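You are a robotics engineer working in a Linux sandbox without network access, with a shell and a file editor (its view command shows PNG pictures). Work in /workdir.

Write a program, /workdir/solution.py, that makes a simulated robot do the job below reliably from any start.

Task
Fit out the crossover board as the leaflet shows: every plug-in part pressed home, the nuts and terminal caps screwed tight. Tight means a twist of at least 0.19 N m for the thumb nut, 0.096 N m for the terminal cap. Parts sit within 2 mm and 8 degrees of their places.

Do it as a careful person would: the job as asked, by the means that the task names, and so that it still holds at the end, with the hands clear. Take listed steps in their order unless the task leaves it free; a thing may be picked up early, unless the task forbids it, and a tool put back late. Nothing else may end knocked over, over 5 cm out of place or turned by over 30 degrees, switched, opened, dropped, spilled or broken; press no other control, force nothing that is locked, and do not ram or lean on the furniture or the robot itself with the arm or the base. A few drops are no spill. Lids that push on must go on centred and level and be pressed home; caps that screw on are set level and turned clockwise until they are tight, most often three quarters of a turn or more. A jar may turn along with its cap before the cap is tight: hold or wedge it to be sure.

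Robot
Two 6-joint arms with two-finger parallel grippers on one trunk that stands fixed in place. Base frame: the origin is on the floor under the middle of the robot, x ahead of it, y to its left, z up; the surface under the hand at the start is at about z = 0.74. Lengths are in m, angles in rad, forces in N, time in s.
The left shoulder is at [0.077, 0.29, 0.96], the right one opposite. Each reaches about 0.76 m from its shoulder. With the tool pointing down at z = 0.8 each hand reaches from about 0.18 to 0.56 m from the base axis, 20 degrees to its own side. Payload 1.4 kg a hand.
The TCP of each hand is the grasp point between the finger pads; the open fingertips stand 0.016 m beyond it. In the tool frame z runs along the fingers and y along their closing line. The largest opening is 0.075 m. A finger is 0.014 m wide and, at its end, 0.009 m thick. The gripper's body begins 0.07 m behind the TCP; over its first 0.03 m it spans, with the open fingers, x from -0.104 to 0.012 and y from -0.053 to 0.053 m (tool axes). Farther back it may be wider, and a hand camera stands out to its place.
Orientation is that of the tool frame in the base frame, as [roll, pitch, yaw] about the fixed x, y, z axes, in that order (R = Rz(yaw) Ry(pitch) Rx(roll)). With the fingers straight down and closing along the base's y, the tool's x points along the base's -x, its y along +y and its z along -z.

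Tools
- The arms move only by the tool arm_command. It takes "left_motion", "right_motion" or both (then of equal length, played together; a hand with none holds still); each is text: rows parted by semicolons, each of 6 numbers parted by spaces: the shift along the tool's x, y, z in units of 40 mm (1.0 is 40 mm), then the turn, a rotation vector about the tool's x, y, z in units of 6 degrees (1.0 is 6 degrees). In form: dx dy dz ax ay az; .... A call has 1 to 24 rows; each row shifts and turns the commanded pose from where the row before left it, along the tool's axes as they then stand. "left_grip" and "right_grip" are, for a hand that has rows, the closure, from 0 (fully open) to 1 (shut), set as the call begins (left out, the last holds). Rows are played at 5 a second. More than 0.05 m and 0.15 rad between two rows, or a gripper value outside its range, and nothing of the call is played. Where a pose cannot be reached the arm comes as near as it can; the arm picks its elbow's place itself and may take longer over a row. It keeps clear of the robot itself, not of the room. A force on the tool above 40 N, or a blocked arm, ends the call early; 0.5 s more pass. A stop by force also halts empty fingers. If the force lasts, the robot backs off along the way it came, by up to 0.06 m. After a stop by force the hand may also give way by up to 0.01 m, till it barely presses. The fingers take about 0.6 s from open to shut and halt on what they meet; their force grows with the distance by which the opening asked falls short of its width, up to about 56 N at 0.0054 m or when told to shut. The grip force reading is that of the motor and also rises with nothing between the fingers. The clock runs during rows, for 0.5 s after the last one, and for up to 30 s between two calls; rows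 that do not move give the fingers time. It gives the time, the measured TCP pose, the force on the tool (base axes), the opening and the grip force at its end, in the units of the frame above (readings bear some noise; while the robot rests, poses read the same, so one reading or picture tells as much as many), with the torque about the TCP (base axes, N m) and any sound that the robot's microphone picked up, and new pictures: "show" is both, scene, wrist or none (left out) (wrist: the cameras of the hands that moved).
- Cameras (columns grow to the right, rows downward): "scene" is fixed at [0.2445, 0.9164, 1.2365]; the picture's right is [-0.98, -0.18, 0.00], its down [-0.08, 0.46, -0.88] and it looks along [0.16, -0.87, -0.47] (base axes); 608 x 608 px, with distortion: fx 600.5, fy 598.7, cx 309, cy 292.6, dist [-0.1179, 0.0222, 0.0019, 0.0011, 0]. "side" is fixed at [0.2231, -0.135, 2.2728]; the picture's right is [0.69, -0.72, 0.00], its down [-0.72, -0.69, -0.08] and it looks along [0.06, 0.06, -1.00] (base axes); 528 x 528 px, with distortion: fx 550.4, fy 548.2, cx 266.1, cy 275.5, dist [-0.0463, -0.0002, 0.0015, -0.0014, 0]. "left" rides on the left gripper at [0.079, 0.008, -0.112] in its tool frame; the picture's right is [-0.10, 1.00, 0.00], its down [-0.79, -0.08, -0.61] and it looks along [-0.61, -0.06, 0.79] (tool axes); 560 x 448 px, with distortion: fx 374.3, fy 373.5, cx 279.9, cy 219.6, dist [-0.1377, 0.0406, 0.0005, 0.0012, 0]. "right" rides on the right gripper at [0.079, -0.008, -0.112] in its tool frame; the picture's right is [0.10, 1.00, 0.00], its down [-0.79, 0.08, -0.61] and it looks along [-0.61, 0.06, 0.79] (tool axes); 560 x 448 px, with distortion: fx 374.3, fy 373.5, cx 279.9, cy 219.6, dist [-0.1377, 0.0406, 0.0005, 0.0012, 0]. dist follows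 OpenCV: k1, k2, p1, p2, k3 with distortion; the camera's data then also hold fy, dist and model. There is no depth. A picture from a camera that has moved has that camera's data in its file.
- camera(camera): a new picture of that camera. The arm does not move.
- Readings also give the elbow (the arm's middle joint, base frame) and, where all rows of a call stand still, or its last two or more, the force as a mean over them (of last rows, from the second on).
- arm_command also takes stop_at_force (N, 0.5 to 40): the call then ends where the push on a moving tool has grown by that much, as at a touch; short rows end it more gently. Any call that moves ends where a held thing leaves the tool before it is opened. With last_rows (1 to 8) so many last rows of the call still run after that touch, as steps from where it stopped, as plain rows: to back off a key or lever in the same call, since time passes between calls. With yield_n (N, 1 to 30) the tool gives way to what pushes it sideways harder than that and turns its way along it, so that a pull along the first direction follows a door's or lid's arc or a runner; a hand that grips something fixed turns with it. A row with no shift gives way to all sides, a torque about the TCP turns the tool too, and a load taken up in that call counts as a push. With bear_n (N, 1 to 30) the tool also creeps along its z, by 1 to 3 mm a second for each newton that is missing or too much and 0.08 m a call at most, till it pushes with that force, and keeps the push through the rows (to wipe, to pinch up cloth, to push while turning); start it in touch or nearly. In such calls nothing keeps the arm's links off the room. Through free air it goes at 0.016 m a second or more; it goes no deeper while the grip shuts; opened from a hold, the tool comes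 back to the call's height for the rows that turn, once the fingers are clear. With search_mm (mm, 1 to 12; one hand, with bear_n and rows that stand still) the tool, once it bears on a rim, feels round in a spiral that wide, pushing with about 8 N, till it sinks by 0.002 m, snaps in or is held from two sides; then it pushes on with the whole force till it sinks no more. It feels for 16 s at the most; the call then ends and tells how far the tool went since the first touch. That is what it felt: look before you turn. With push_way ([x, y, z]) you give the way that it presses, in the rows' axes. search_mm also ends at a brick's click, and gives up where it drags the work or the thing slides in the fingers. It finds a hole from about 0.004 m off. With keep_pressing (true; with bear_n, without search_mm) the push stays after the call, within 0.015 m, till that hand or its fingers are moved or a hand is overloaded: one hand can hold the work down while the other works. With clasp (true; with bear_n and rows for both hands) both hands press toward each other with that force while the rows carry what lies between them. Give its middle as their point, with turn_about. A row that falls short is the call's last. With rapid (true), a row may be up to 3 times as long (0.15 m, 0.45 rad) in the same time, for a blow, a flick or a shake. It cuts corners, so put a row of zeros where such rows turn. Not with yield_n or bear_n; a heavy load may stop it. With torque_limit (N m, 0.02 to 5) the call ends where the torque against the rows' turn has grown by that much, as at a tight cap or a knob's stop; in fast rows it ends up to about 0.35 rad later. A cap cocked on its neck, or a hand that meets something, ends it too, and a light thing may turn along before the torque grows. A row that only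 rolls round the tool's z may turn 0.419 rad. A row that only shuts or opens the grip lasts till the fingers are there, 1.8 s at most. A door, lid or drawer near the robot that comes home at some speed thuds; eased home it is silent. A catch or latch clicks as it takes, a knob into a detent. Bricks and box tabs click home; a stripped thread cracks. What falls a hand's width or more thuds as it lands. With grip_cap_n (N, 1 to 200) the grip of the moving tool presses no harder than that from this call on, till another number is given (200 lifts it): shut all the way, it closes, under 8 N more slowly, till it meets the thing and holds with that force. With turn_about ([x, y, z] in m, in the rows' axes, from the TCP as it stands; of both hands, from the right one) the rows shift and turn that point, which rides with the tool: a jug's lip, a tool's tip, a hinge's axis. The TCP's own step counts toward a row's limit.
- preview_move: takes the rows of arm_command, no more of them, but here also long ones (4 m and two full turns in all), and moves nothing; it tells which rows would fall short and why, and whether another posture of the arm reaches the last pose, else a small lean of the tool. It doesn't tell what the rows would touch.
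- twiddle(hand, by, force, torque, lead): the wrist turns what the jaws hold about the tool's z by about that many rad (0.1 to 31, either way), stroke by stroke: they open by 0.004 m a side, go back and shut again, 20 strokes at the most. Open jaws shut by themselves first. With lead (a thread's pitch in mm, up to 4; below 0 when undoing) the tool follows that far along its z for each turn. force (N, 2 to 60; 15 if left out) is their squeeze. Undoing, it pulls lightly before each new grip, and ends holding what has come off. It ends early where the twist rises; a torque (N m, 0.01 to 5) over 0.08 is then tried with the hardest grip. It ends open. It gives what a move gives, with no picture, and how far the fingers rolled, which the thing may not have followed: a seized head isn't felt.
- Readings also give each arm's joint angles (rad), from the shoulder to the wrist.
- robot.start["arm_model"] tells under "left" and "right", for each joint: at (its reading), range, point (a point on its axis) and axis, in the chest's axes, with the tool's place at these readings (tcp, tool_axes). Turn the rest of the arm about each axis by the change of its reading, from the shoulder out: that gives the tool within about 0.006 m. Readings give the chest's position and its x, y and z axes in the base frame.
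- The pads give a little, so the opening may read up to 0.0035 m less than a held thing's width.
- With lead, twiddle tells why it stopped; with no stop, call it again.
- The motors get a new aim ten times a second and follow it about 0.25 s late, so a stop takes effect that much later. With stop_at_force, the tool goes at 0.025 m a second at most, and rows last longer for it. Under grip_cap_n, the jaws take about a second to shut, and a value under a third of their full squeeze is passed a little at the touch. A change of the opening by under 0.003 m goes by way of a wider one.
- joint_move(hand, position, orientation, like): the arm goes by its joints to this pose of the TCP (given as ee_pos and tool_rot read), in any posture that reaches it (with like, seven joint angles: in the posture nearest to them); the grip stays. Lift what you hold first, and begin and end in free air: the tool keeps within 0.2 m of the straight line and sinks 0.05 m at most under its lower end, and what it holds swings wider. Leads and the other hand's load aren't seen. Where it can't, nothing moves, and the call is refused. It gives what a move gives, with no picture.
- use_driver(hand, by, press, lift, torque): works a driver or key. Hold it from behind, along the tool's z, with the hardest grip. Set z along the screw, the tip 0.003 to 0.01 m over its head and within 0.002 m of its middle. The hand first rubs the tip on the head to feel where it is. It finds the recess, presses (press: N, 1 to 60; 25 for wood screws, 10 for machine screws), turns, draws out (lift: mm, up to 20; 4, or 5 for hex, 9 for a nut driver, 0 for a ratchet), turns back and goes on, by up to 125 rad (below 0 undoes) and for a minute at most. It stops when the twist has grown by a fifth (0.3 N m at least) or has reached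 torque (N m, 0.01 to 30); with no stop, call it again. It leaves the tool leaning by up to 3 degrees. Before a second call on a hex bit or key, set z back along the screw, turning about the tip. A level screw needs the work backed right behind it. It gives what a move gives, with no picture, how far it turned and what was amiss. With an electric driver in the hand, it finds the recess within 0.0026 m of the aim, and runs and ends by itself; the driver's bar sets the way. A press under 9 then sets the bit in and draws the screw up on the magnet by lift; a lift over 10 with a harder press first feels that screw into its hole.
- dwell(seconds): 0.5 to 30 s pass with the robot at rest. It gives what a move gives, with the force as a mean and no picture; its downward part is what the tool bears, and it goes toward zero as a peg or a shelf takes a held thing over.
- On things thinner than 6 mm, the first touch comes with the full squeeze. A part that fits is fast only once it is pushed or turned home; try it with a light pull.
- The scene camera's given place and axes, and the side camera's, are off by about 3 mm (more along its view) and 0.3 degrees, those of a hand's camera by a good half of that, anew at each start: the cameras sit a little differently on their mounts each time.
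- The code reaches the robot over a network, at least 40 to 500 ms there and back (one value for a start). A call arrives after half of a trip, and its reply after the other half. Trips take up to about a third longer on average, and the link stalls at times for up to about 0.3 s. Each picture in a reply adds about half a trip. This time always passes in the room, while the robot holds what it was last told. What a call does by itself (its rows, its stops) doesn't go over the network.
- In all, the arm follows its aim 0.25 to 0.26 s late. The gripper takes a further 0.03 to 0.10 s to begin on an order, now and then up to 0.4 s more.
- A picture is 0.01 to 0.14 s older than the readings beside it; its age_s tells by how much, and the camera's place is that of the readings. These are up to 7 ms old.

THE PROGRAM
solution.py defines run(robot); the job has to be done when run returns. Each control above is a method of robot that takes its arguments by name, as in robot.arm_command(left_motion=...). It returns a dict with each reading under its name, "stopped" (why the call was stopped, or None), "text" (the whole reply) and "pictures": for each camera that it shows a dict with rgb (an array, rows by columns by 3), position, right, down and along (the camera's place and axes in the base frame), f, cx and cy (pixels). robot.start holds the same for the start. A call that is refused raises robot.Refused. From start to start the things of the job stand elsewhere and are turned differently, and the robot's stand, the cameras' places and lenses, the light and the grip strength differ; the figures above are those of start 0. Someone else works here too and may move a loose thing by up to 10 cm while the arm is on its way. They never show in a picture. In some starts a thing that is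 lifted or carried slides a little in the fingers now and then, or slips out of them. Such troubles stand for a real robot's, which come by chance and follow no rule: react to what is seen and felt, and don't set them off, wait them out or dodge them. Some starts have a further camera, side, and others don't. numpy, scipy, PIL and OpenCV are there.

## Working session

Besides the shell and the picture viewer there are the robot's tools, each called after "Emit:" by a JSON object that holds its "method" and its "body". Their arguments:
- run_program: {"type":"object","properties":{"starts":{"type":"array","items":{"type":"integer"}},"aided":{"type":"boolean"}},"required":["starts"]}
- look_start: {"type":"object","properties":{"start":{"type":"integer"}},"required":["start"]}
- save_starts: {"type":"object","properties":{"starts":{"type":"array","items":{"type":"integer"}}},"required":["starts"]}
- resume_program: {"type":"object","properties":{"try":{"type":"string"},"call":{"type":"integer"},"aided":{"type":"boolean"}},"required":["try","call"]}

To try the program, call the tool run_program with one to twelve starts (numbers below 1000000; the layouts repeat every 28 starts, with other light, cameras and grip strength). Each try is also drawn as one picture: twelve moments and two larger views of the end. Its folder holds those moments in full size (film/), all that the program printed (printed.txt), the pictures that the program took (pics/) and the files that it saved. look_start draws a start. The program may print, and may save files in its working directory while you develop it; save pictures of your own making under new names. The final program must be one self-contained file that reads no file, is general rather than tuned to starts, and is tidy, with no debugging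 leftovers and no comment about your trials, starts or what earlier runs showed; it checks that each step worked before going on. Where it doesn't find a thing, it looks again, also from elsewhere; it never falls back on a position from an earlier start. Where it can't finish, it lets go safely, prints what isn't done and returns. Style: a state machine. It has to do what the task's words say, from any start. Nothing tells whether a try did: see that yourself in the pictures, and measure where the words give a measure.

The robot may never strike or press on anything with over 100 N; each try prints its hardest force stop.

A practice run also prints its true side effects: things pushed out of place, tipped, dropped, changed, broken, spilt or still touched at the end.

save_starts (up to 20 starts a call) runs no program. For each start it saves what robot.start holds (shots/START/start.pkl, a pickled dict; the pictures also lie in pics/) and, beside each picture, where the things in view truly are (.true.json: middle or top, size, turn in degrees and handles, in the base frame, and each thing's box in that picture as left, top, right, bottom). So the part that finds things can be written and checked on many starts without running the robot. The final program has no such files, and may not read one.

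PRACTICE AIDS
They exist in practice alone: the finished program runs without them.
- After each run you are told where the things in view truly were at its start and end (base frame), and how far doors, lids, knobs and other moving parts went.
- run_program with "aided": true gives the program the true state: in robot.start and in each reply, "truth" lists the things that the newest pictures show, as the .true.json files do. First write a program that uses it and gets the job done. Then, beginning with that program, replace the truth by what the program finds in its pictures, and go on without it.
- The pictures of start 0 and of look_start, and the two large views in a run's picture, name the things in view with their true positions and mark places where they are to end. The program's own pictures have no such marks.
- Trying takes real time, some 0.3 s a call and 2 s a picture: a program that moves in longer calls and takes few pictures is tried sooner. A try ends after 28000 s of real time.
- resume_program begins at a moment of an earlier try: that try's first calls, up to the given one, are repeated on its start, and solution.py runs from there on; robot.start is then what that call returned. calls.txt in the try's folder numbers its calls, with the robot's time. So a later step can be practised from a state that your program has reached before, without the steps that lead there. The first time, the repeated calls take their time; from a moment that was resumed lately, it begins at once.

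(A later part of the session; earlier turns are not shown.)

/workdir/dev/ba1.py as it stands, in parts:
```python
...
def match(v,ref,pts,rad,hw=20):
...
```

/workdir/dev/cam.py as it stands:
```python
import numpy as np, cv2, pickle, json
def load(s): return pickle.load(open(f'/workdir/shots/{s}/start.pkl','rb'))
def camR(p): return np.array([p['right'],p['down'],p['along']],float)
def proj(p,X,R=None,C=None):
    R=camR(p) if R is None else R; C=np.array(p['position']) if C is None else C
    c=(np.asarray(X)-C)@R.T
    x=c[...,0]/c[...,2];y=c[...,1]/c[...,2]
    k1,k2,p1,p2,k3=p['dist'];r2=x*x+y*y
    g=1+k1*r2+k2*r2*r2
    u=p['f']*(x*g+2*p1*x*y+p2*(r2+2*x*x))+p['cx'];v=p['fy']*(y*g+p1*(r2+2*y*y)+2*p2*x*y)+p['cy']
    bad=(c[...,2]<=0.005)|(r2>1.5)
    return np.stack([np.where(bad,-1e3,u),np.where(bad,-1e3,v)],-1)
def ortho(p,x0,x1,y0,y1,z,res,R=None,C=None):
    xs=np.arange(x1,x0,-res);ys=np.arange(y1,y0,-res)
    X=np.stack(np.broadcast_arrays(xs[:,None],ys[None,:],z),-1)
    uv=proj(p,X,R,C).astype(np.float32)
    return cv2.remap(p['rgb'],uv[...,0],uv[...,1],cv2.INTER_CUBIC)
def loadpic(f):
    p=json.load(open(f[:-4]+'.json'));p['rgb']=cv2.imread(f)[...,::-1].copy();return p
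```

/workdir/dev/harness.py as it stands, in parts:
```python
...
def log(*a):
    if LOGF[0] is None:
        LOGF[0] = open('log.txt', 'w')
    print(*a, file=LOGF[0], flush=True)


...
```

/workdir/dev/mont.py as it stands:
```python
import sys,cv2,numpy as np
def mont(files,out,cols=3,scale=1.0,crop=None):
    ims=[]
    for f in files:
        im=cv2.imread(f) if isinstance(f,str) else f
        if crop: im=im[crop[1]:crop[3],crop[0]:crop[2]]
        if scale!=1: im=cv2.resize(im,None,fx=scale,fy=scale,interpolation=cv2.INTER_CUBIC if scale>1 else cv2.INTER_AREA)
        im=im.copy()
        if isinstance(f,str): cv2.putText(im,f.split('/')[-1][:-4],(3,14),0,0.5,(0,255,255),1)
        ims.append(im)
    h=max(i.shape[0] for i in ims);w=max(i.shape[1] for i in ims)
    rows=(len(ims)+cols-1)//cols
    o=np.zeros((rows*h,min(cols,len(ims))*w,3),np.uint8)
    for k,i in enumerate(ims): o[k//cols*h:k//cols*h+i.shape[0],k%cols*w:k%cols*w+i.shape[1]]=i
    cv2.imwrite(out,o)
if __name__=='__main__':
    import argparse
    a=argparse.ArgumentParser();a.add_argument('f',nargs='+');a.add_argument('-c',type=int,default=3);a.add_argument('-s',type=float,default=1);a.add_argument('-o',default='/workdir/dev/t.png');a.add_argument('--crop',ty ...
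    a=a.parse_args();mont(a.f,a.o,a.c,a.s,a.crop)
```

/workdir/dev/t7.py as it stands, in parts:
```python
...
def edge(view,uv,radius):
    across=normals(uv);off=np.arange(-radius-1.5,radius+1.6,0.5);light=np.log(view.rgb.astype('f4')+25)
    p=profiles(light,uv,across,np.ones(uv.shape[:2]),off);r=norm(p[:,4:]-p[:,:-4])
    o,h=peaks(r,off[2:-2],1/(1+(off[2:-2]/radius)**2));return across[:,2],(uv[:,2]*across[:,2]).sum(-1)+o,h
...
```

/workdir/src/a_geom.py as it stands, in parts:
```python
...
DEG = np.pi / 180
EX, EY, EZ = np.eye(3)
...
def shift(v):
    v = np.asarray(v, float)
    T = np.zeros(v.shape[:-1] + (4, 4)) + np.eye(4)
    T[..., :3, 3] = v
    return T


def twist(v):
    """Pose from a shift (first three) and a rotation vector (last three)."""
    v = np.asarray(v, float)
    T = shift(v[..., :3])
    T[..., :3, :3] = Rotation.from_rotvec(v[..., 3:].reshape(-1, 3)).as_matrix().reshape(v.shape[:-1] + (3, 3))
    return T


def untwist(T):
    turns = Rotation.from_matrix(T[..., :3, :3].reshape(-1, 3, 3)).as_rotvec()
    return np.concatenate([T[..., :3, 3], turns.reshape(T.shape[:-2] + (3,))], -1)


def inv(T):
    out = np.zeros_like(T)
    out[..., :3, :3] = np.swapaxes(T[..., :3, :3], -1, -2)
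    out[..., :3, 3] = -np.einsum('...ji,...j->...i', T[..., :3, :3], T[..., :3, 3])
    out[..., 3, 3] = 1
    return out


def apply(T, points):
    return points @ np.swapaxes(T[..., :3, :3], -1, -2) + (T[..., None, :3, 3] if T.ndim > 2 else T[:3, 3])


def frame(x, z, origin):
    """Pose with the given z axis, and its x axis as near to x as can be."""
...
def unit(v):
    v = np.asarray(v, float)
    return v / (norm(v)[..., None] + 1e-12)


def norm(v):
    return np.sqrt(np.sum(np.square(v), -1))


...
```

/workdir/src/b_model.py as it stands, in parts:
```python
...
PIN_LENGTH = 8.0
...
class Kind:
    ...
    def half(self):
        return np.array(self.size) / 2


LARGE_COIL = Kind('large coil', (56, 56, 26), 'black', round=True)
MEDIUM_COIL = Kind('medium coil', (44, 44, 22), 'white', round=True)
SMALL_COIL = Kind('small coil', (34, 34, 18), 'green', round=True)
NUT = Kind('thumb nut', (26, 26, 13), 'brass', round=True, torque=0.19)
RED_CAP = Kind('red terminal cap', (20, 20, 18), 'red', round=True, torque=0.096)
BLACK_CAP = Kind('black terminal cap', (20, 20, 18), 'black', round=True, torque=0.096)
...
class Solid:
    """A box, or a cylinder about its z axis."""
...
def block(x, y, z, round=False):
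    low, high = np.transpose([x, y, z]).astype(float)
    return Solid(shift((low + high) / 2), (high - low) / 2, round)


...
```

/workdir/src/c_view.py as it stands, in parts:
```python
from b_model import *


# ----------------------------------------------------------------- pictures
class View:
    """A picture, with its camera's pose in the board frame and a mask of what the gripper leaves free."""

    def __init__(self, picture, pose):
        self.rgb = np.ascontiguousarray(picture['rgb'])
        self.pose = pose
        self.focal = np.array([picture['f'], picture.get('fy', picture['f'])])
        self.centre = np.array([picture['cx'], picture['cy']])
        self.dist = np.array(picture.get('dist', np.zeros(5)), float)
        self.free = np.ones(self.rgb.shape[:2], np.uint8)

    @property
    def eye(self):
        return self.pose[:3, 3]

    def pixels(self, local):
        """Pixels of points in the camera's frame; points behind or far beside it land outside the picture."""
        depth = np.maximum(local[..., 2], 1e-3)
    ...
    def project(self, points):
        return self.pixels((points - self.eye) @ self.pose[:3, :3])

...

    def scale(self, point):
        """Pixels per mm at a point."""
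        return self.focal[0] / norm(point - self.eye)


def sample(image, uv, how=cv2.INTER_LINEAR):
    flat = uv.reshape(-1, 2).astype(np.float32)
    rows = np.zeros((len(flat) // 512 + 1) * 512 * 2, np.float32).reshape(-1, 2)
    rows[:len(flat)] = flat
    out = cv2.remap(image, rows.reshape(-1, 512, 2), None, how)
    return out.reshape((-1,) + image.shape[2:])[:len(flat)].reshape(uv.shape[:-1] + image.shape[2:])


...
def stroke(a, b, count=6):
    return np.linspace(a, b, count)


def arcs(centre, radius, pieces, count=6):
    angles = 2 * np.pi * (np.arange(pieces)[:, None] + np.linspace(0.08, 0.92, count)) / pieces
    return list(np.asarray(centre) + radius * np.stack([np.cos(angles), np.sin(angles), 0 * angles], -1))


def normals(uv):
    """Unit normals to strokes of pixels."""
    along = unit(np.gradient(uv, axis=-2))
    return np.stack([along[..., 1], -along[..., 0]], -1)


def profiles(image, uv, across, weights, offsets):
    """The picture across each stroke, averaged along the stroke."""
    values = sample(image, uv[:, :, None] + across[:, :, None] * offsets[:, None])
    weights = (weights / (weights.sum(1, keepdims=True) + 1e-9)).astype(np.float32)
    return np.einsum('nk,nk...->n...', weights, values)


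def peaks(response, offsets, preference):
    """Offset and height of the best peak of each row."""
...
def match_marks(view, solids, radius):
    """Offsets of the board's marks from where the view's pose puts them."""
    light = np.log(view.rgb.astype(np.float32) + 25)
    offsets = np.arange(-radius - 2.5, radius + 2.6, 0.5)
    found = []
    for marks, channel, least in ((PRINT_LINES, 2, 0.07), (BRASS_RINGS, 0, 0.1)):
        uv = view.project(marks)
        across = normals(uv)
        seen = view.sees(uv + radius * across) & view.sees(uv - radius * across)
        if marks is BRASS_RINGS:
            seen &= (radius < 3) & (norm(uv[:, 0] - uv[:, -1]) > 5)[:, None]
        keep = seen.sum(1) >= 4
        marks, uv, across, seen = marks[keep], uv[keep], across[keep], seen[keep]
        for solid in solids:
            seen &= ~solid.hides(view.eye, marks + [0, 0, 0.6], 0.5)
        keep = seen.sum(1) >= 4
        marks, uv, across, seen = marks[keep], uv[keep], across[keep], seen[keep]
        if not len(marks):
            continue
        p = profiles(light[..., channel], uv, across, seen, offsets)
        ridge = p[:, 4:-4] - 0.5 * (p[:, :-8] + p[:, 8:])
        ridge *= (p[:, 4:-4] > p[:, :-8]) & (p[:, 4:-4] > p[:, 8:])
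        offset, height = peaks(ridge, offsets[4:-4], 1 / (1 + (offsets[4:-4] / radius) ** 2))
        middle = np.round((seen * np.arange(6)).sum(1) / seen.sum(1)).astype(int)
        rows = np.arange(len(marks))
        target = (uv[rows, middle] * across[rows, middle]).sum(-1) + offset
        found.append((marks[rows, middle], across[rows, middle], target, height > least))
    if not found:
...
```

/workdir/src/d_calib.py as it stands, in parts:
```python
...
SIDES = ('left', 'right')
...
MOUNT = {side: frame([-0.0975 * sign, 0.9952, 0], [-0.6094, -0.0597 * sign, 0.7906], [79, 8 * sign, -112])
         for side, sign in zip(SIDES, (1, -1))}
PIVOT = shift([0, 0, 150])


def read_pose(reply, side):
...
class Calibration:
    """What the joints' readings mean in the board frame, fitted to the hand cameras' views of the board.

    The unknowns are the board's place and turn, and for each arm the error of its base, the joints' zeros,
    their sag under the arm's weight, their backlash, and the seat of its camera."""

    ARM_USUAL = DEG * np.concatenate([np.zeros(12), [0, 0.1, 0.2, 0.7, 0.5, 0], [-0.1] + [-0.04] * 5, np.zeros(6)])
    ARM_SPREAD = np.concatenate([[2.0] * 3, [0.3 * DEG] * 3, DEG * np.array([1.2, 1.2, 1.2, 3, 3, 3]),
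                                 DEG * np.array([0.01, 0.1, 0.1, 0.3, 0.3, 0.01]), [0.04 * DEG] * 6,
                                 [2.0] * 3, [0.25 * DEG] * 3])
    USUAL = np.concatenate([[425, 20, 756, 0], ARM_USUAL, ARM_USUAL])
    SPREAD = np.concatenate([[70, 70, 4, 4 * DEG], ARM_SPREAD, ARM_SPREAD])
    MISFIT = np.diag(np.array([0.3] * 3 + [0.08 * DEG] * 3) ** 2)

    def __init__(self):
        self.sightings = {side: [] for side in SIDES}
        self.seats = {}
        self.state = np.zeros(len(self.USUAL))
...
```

View /workdir/dev/t.png

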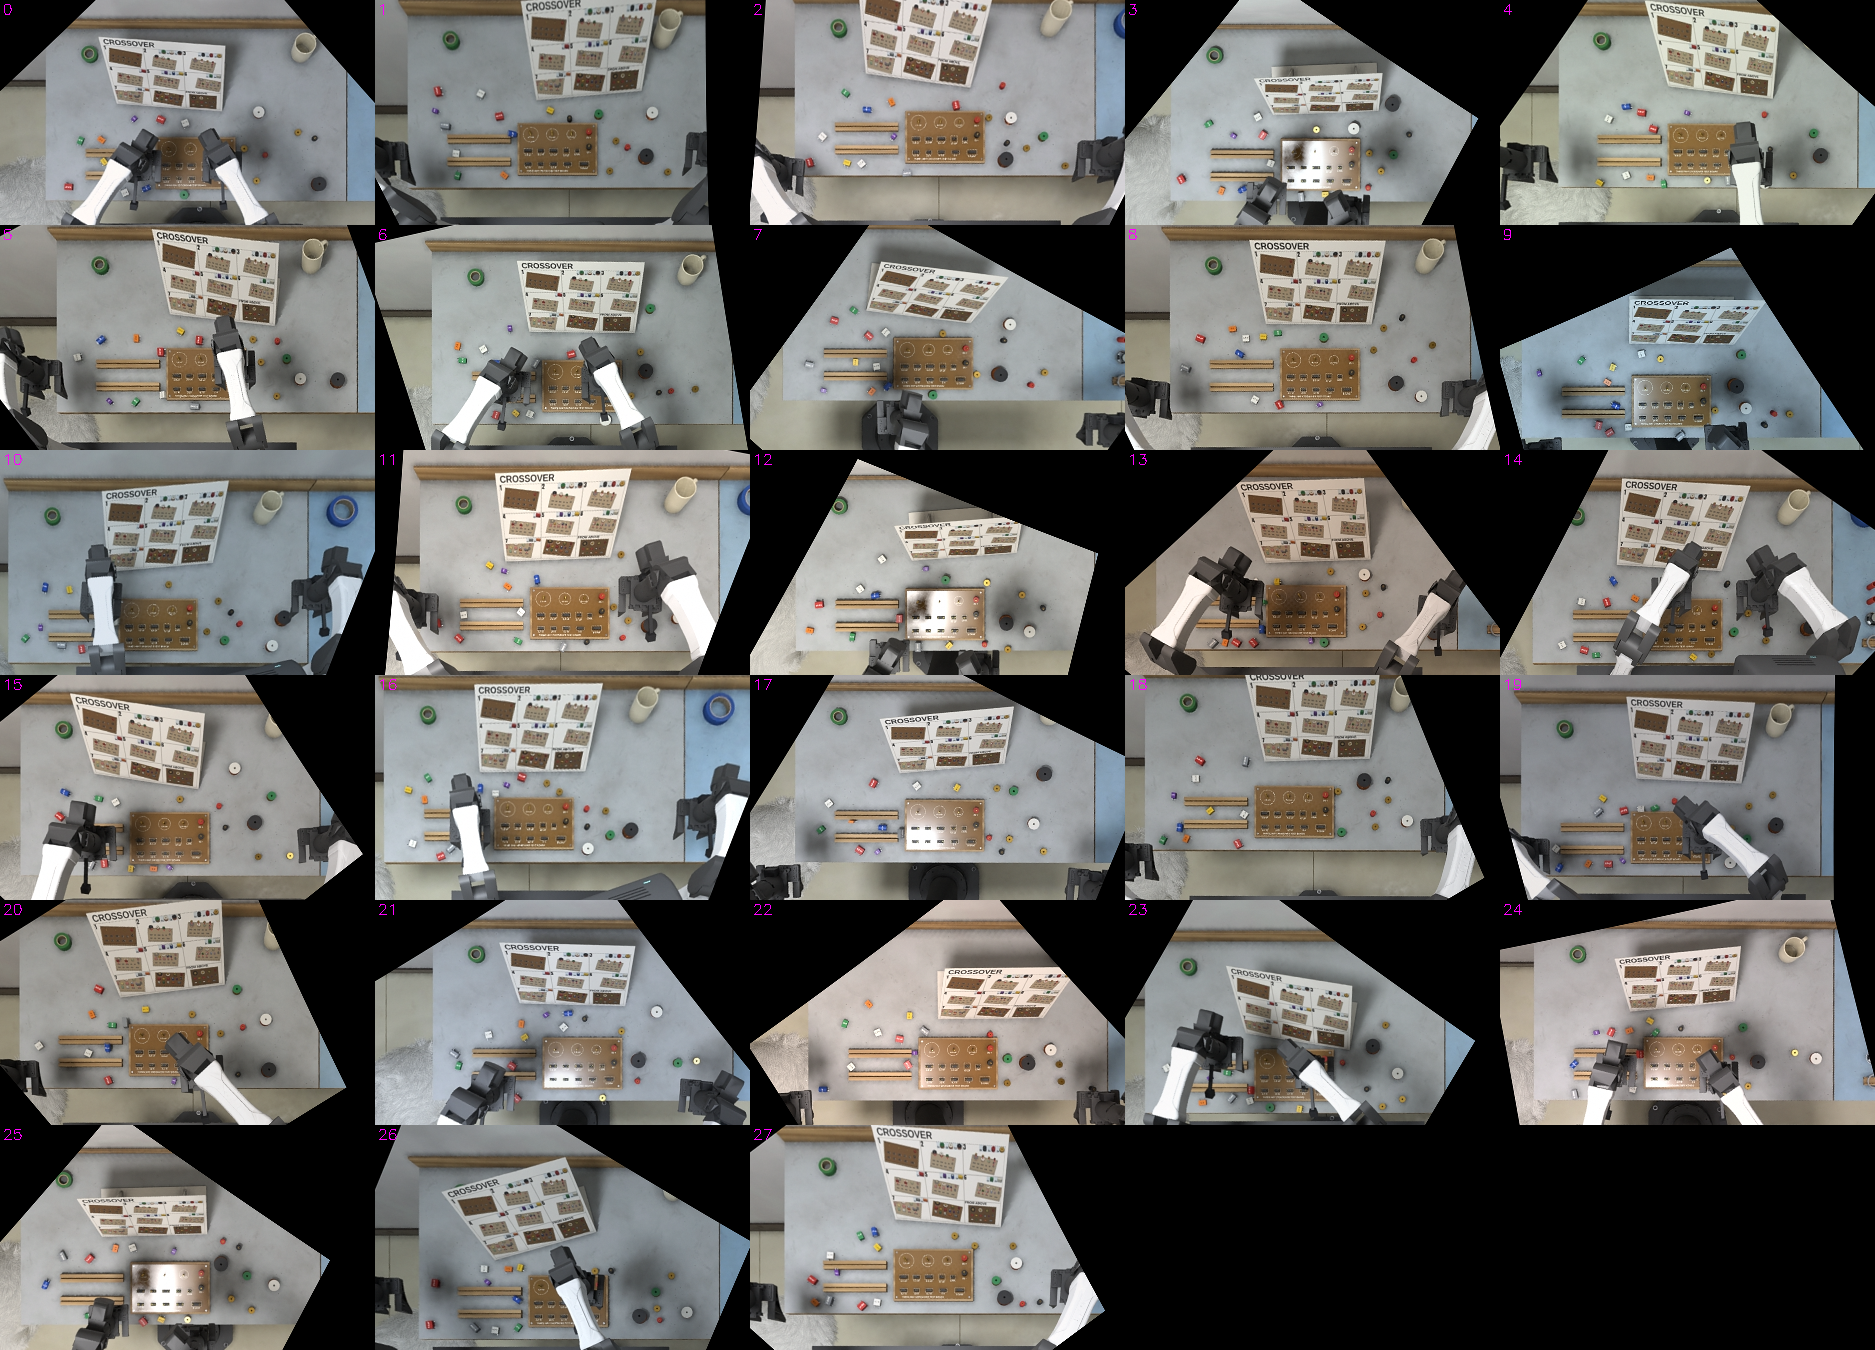

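```bash
cd /workdir && python - <<'E'
import re
s=open('src/c_view.py').read()
s=s.replace('''    """A picture, with its camera's pose in the board frame and a mask of what the gripper leaves free."""
''','''    """A picture, with its camera's pose in the board frame, a mask of what the gripper leaves free,
    and the things that may stand in the way."""
''')
s=s.replace('''        self.free = np.ones(self.rgb.shape[:2], np.uint8)

''','''        self.free = np.ones(self.rgb.shape[:2], np.uint8)
        self.hands = []

    @cached_property
    def light(self):
        return np.log(self.rgb.astype(np.float32) + 25)

''',1)
s=s.replace("from b_model import *\n","from b_model import *\nfrom functools import cached_property\n")
s=s.replace('''    def scale(self, point):''','''    def in_sight(self, points, solids=()):
        """Whether the points lie in the picture, hidden neither by a hand nor by one of the solids."""
        uv = self.project(points)
        seen = np.all((uv > 4) & (uv < np.array(self.rgb.shape[1::-1]) - 5), -1)
        for thing in self.hands + list(solids):
            seen[seen] = ~thing.hides(self.eye, points[seen], 0.3)
        return seen

    def scale(self, point):''')
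s=s.replace("    light = np.log(view.rgb.astype(np.float32) + 25)\n    offsets","    offsets").replace("profiles(light[..., channel]","profiles(view.light[..., channel]")
s=s.replace('''def sample(image, uv, how=cv2.INTER_LINEAR):
''','''def sample(image, uv, how=cv2.INTER_LINEAR):
''')
open('src/c_view.py','w').write(s)
s=open('src/d_calib.py').read()
s=s.replace("[2.0] * 3, [0.25 * DEG] * 3])","SEAT_SPREAD])").replace("PIVOT = shift([0, 0, 150])\n","PIVOT = shift([0, 0, 150])\nSEAT_SPREAD = np.array([1.2, 1.2, 2.0, 0.2 * DEG, 0.2 * DEG, 0.2 * DEG])\n")
s=s.replace("[0.04 * DEG] * 6,\n                                 SEAT_SPREAD","[0.04 * DEG] * 6, SEAT_SPREAD")
open('src/d_calib.py','w').write(s)
E
cat > src/e_hand.py <<'E'
from d_calib import *


# ----------------------------------------------------------------- the hand
# Tool frame. A finger is a wedge with a straight front edge and a web that sweeps back.

OPEN = 75.0
FINGER_Z = np.array([-68, -52, -40, -20, -12, 0, 8, 14, 16.0])
FINGER_BACK = np.array([-100, -90, -59, -38, -30.5, -19.5, -12, -7, -6])
FINGER_INNER = np.array([4.5, 4.5, 3.6, 1.7, 1.2, 0.45, 0.1, 0.4, 0.9])
FINGER_OUTER = np.array([25, 24.8, 19.9, 11.5, 8.2, 5.5, 4.6, 3, 1.7])
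FINGER_FRONT, FINGER_TIP = 6.0, 16.0
HAND_BODY = [block((-104, 9), (-45, 45), (-98, -61)), block((-76, -12), (-32, 32), (-200, -98), True)]
HAND_CAMERA = block((0, 104), (-24, 24), (-142, -100))


def finger_points():
    """Points on one finger's skin, with y counted outwards from its pad."""
    points = []
    for z in (16, 12, 7, 1, -6, -14, -24, -36, -48, -58):
        back, outer = np.interp(z, FINGER_Z, FINGER_BACK), np.interp(z, FINGER_Z, FINGER_OUTER)
        for x in np.linspace(FINGER_FRONT, back, 3 if z > 0 else 4 if z > -40 else 6):
            points += [(x, 0, z), (x, max(outer, 4), z)]
    return np.array(points)


FINGER_POINTS = finger_points()
BODY_BALLS = np.array([(x, y, -80, 21) for x in (-88, -60, -32, -6) for y in (-32, 0, 32)]
                      + [(-44, 0, -122, 34), (25, 0, -122, 12), (52, 0, -122, 14), (85, 0, -119, 25)], float)


def hand_balls(opening):
    """The hand as balls: rows of x, y, z and radius."""
    finger = np.c_[FINGER_POINTS + [0, opening / 2, 0], np.zeros(len(FINGER_POINTS))]
    return np.vstack([finger, finger * [1, -1, 1, 1], BODY_BALLS])


def finger_distance(points, opening):
    x, z, out = points[..., 0], points[..., 2], np.abs(points[..., 1]) - opening / 2
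    return np.max([x - FINGER_FRONT, 0.7 * (np.interp(z, FINGER_Z, FINGER_BACK) - x), z - FINGER_TIP, FINGER_Z[0] - z,
                   -out, 0.93 * (out - np.interp(z, FINGER_Z, FINGER_OUTER))], 0)


def hand_distance(points, opening):
    return np.min([finger_distance(points, opening)] + [solid.distance(points) for solid in HAND_BODY + [HAND_CAMERA]], 0)


class Hand:
    """A hand at some pose, as a thing that hides others."""

    def __init__(self, pose, opening):
        self.pose, self.opening = pose, opening

    def hides(self, eye, points, margin=0.0):
        back = inv(self.pose)
        eye, points = apply(back, eye), apply(back, points)
        steps = np.cumsum(np.geomspace(1, 6, 45))
        along = np.minimum(steps, norm(eye - points)[..., None] - 30)
        way = points[..., None, :] + unit(eye - points)[..., None, :] * along[..., None]
        hidden = np.any(finger_distance(way, self.opening + 2) < margin + 0.6, -1)
        return hidden | np.any([solid.hides(eye, points, margin) for solid in HAND_BODY], 0)


def hand_mask(view, mount, opening):
    """Which pixels of a hand's camera look past that hand."""
    rings = [[(x, opening / 2 + y, z) for x in (FINGER_FRONT, back) for y in (0, outer)]
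             for z, back, outer in zip(FINGER_Z, FINGER_BACK, FINGER_OUTER)]
    pieces = [np.array(a + b) * [1, sign, 1] for a, b in zip(rings, rings[1:]) for sign in (1, -1)]
    pieces += [np.array([(x, y + step, z) for x in (7, -60) for step in (0, 15) for z in (-62, -95)], float)
               for y in range(-45, 45, 15)]
    covered = np.zeros(view.rgb.shape[:2], np.uint8)
    for piece in pieces:
        uv = view.pixels(apply(inv(mount), piece))
        cv2.fillConvexPoly(covered, cv2.convexHull(uv[uv[:, 0] > -900].round().astype(np.int32)), 1)
    return 1 - cv2.dilate(covered, cv2.getStructuringElement(cv2.MORPH_ELLIPSE, (9, 9)))


def hand_outline(side, opening):
    """Strokes along the open hand's outline, as its own camera sees it."""
    strokes = []
    for sign in (1, -1):
        outer = np.c_[np.full(len(FINGER_Z), FINGER_FRONT), sign * (opening / 2 + FINGER_OUTER), FINGER_Z]
        inner = np.c_[FINGER_BACK, sign * (opening / 2 + FINGER_INNER), FINGER_Z]
        strokes += [stroke(line[k], line[k + 1], 8)[1:-1] for line, first in ((outer, 1), (inner, 3))
                    for k in range(first, 7)]
        strokes.append(stroke(*[[FINGER_FRONT, sign * (opening / 2 + y), 15.9] for y in (0.9, 1.7)]))
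    mirror = [1, 1 if side == 'left' else -1, 1]
    ledges = [((6, 8, -63.05), (6, 14, -63.05)), ((6, 15, -63.05), (6, 21, -63.05)), ((3, -4, -72.1), (3, -16, -72.1))]
    return np.array(strokes + [stroke(a, b) * mirror for a, b in ledges])
E
cat > src/f_fit.py <<'E'
from e_hand import *
from functools import lru_cache


# ------------------------------------------------- fitting things to pictures

def match_edges(view, strokes, seen, radius):
    """For each stroke in sight: its index, a point on it, its normal, and the place and strength of the nearest edge."""
    index = np.flatnonzero(seen.sum(1) >= 3)
    uv = view.project(strokes[index])
    across = normals(uv)
    offsets = np.arange(-radius - 1.5, radius + 1.6, 0.5)
    p = profiles(view.light, uv, across, seen[index], offsets)
    offset, height = peaks(np.sqrt(norm(p[:, 4:] - p[:, :-4])), offsets[2:-2], 1 / (1 + 0.6 * (offsets[2:-2] / radius) ** 2))
    rows = np.arange(len(index))
    middle = np.round((seen[index] * np.arange(seen.shape[1])).sum(1) / seen[index].sum(1)).astype(int)
    return index, middle, across[rows, middle], (uv[rows, middle] * across[rows, middle]).sum(-1) + offset, height ** 2


def fit_edges(views, outline, first, spread, radii):
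    """Move a thing from the pose first until its outline lies on the views' edges.

    outline(view, pose) gives strokes in the thing's frame and which of their points are in sight.
    Returns the pose, the share of the outline that found an edge, and the information matrix."""
    spread = np.asarray(spread, float)
    steps = np.vstack([np.zeros(6), 1e-3 * np.eye(6)])
    state, support, matrix = np.zeros(6), 0.0, np.eye(6)
    for radius in radii:
        pose = first @ twist(state * spread)
        matches = []
        for view in views:
            strokes, seen = outline(view, pose)
            if np.any(seen.sum(1) >= 3):
                index, middle, across, target, strength = match_edges(view, apply(pose, strokes), seen, radius)
                matches.append((view, strokes[index, middle], across, target, np.clip(strength / 0.05 - 0.3, 0, 1)))
        if not matches:
            return first, 0.0, np.diag(1 / spread ** 2)
        trust = np.concatenate([match[-1] for match in matches])
        for width in np.geomspace(radius / 1.5, max(radius / 5, 0.6), 3):
            poses = first @ twist((state + steps) * spread)
            error = np.hstack([(view.project(apply(poses, points)) * across).sum(-1) - target
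                               for view, points, across, target, _ in matches])
            J = (error[1:] - error[0]).T / 1e-3
            weight = trust / (1 + (error[0] / width) ** 2) ** 2 / 0.6 ** 2
            matrix = J.T @ (J * weight[:, None]) + np.eye(6)
            change = -np.linalg.solve(matrix, J.T @ (weight * error[0]) + state)
            state = state + change
        support = np.sum(trust / (1 + ((error[0] + J @ change) / 0.9) ** 2)) / (len(trust) + 2)
    return first @ twist(state * spread), support, matrix / np.outer(spread, spread)


def fit_seat(view, side, opening):
    """The pose of a hand's camera in the tool frame and its information, from the open fingers in its picture."""
    strokes = apply(inv(MOUNT[side]), hand_outline(side, opening))
    seen = np.ones(strokes.shape[:2], bool)
    pose, support, information = fit_edges([view], lambda *_: (strokes, seen), view.pose, SEAT_SPREAD, (10, 7, 4, 3, 2))
    return MOUNT[side] @ inv(pose) @ view.pose, support, information


@lru_cache(None)
def body_edges(kind):
    """Strokes along a part's edges, with the normals of the two faces that meet there."""
    half, edges = kind.half, []
    if kind.round:
        for radius, z, faces in kind.rims:
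            for arc in arcs([0, 0, z], radius, 12):
                up = np.sign(z) * EZ + 0 * arc
                edges.append((arc, up, unit(arc * [1, 1, 0]) if faces == 2 else up))
    else:
        for axis, b, c in np.array([(EX, EY, EZ), (EY, EZ, EX), (EZ, EX, EY)]):
            for m, n in ((b, c), (b, -c), (-b, c), (-b, -c)):
                for end in (-1, 1):
                    line = stroke(m + n + 0.08 * end * axis, m + n + 0.82 * end * axis) * half
                    edges.append((line, m + 0 * line, n + 0 * line))
    return [np.array(column) for column in zip(*edges)]


def part_outline(kind, eye):
    """Strokes along the edges of a part, and which of their points face the eye; eyes may be stacked."""
    strokes, m, n = body_edges(kind)
    way = eye[..., None, None, :] - strokes
    facing = np.maximum((way * m).sum(-1), (way * n).sum(-1)) > 0.04 * norm(way)
    strokes = np.broadcast_to(strokes, way.shape)
    if kind.round and kind.half[2] > 8:
        radius, distance = kind.half[0], np.hypot(eye[..., 0], eye[..., 1])[..., None]
        angle = np.arctan2(eye[..., 1], eye[..., 0])[..., None] + np.arccos(np.minimum(radius / distance, 1)) * [1, 1, -1, -1]
        heights = np.outer([1, -1, 1, -1], np.linspace(0.08, 0.82, 6)) * kind.half[2]
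        flanks = np.stack(np.broadcast_arrays(radius * np.cos(angle)[..., None], radius * np.sin(angle)[..., None], heights), -1)
        strokes = np.concatenate([strokes, flanks], -3)
        facing = np.concatenate([facing, np.broadcast_to((distance > 2 * radius)[..., None], flanks.shape[:-1])], -2)
    return strokes, facing


def fit_part(kind, views, first, spread, solids=(), radii=(5, 3, 2)):
    def outline(view, pose):
        strokes, seen = part_outline(kind, apply(inv(pose), view.eye))
        points = apply(pose, strokes)
        uv = view.project(points)
        seen = seen & (norm(uv[:, 0] - uv[:, -1]) > 3)[:, None]
        seen[seen] = view.in_sight(points[seen], solids)
        return strokes, seen

    return fit_edges(views, outline, first, spread, radii)


def pin_strokes(kind):
    top = -kind.half[2]
    return np.array([stroke([0, y, top - 1.5], [0, y, top - PIN_LENGTH + 1]) for y in (kind.pitch / 2, -kind.pitch / 2)])


def pin_evidence(kind, views, poses, solids=()):
    """For each pose, how well the views bear out pins where that pose puts them; below zero speaks against it."""
    offsets = np.arange(-4, 4.1, 0.5)
    total = np.zeros(len(poses))
    for view in views:
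        points = apply(poses, pin_strokes(kind).reshape(-1, 3)).reshape(len(poses), 2, -1, 3)
        seen = view.in_sight(points, solids)
        for k, pose in enumerate(poses):
            seen[k] &= ~Solid(pose, kind.half, kind.round).hides(view.eye, points[k], 0.4)
        points, seen = points.reshape(-1, 6, 3), seen.reshape(-1, 6)
        uv = view.project(points)
        across = normals(uv) * max(view.scale(points[0, 0]) / 2, 0.8)
        p = profiles(view.light.mean(-1), uv, across, seen, offsets)
        rest = np.abs(p - np.linspace(p[:, :2].mean(1), p[:, -2:].mean(1), len(offsets), axis=1))
        ridge = np.sqrt(np.mean(rest[:, 4:-4] ** 2, 1)) - 0.4 * np.abs(p[:, :2].mean(1) - p[:, -2:].mean(1))
        weight = seen.mean(1) * np.clip(norm(uv[:, 0] - uv[:, -1]) / 6, 0, 1)
        total += (weight * np.clip(ridge / 0.04 - 1, -1, 2)).reshape(-1, 2).sum(1)
    return total
E
python - <<'E'
s=open('/workdir/src/b_model.py').read()
s=s.replace('''        return np.array(self.size) / 2
''','''        return np.array(self.size) / 2

    @property
    def rims(self):
        """Circular edges of a round part: radius, height, and how many faces show them."""
        radius, _, top = self.half
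        return [(radius, top, 2), (radius, -top, 2)]
''')
open('/workdir/src/b_model.py','w').write(s)
E
cd dev && cat > t10.py <<'E'
import sys;sys.path.insert(0,'../src')
from f_fit import *
from cam import load
from mont import mont
import time
np.set_printoptions(precision=2,suppress=True,linewidth=200)
out=[];t=time.time()
for s in range(40):
    st=load(s)
    for h in SIDES:
        v=View(st['pictures'][h],shift([5,6,7]));seat,sup,info=fit_seat(v,h,st[h+'_grip_width']*1e3);out.append(np.r_[untwist(inv(MOUNT[h])@seat)*[1,1,1,57,57,57],sup])
out=np.array(out);print(out[:4],out.std(0),np.sort(out[:,6])[:8],(time.time()-t)/80)
ims=[]
for op in (75,20):
    m=hand_mask(v,seat,op);im=v.rgb[...,::-1].copy();im[m==0,2]=150;ims.append(im)
mont(ims,'t.png',2)
E
python t10.py
```

```text
[[-1.12 -0.49 -1.85 -0.02 -0.07  0.01  0.91]
 [ 1.15  0.48  3.85 -0.18  0.15  0.15  0.86]
 [ 0.67 -1.94 -1.53  0.11  0.04  0.    0.89]
 [ 0.33  0.1  -1.43 -0.03  0.07  0.17  0.9 ]] [0.87 0.94 1.86 0.07 0.08 0.07 0.08] [0.41 0.47 0.52 0.82 0.83 0.84 0.85 0.85] 0.019725975394248963
```

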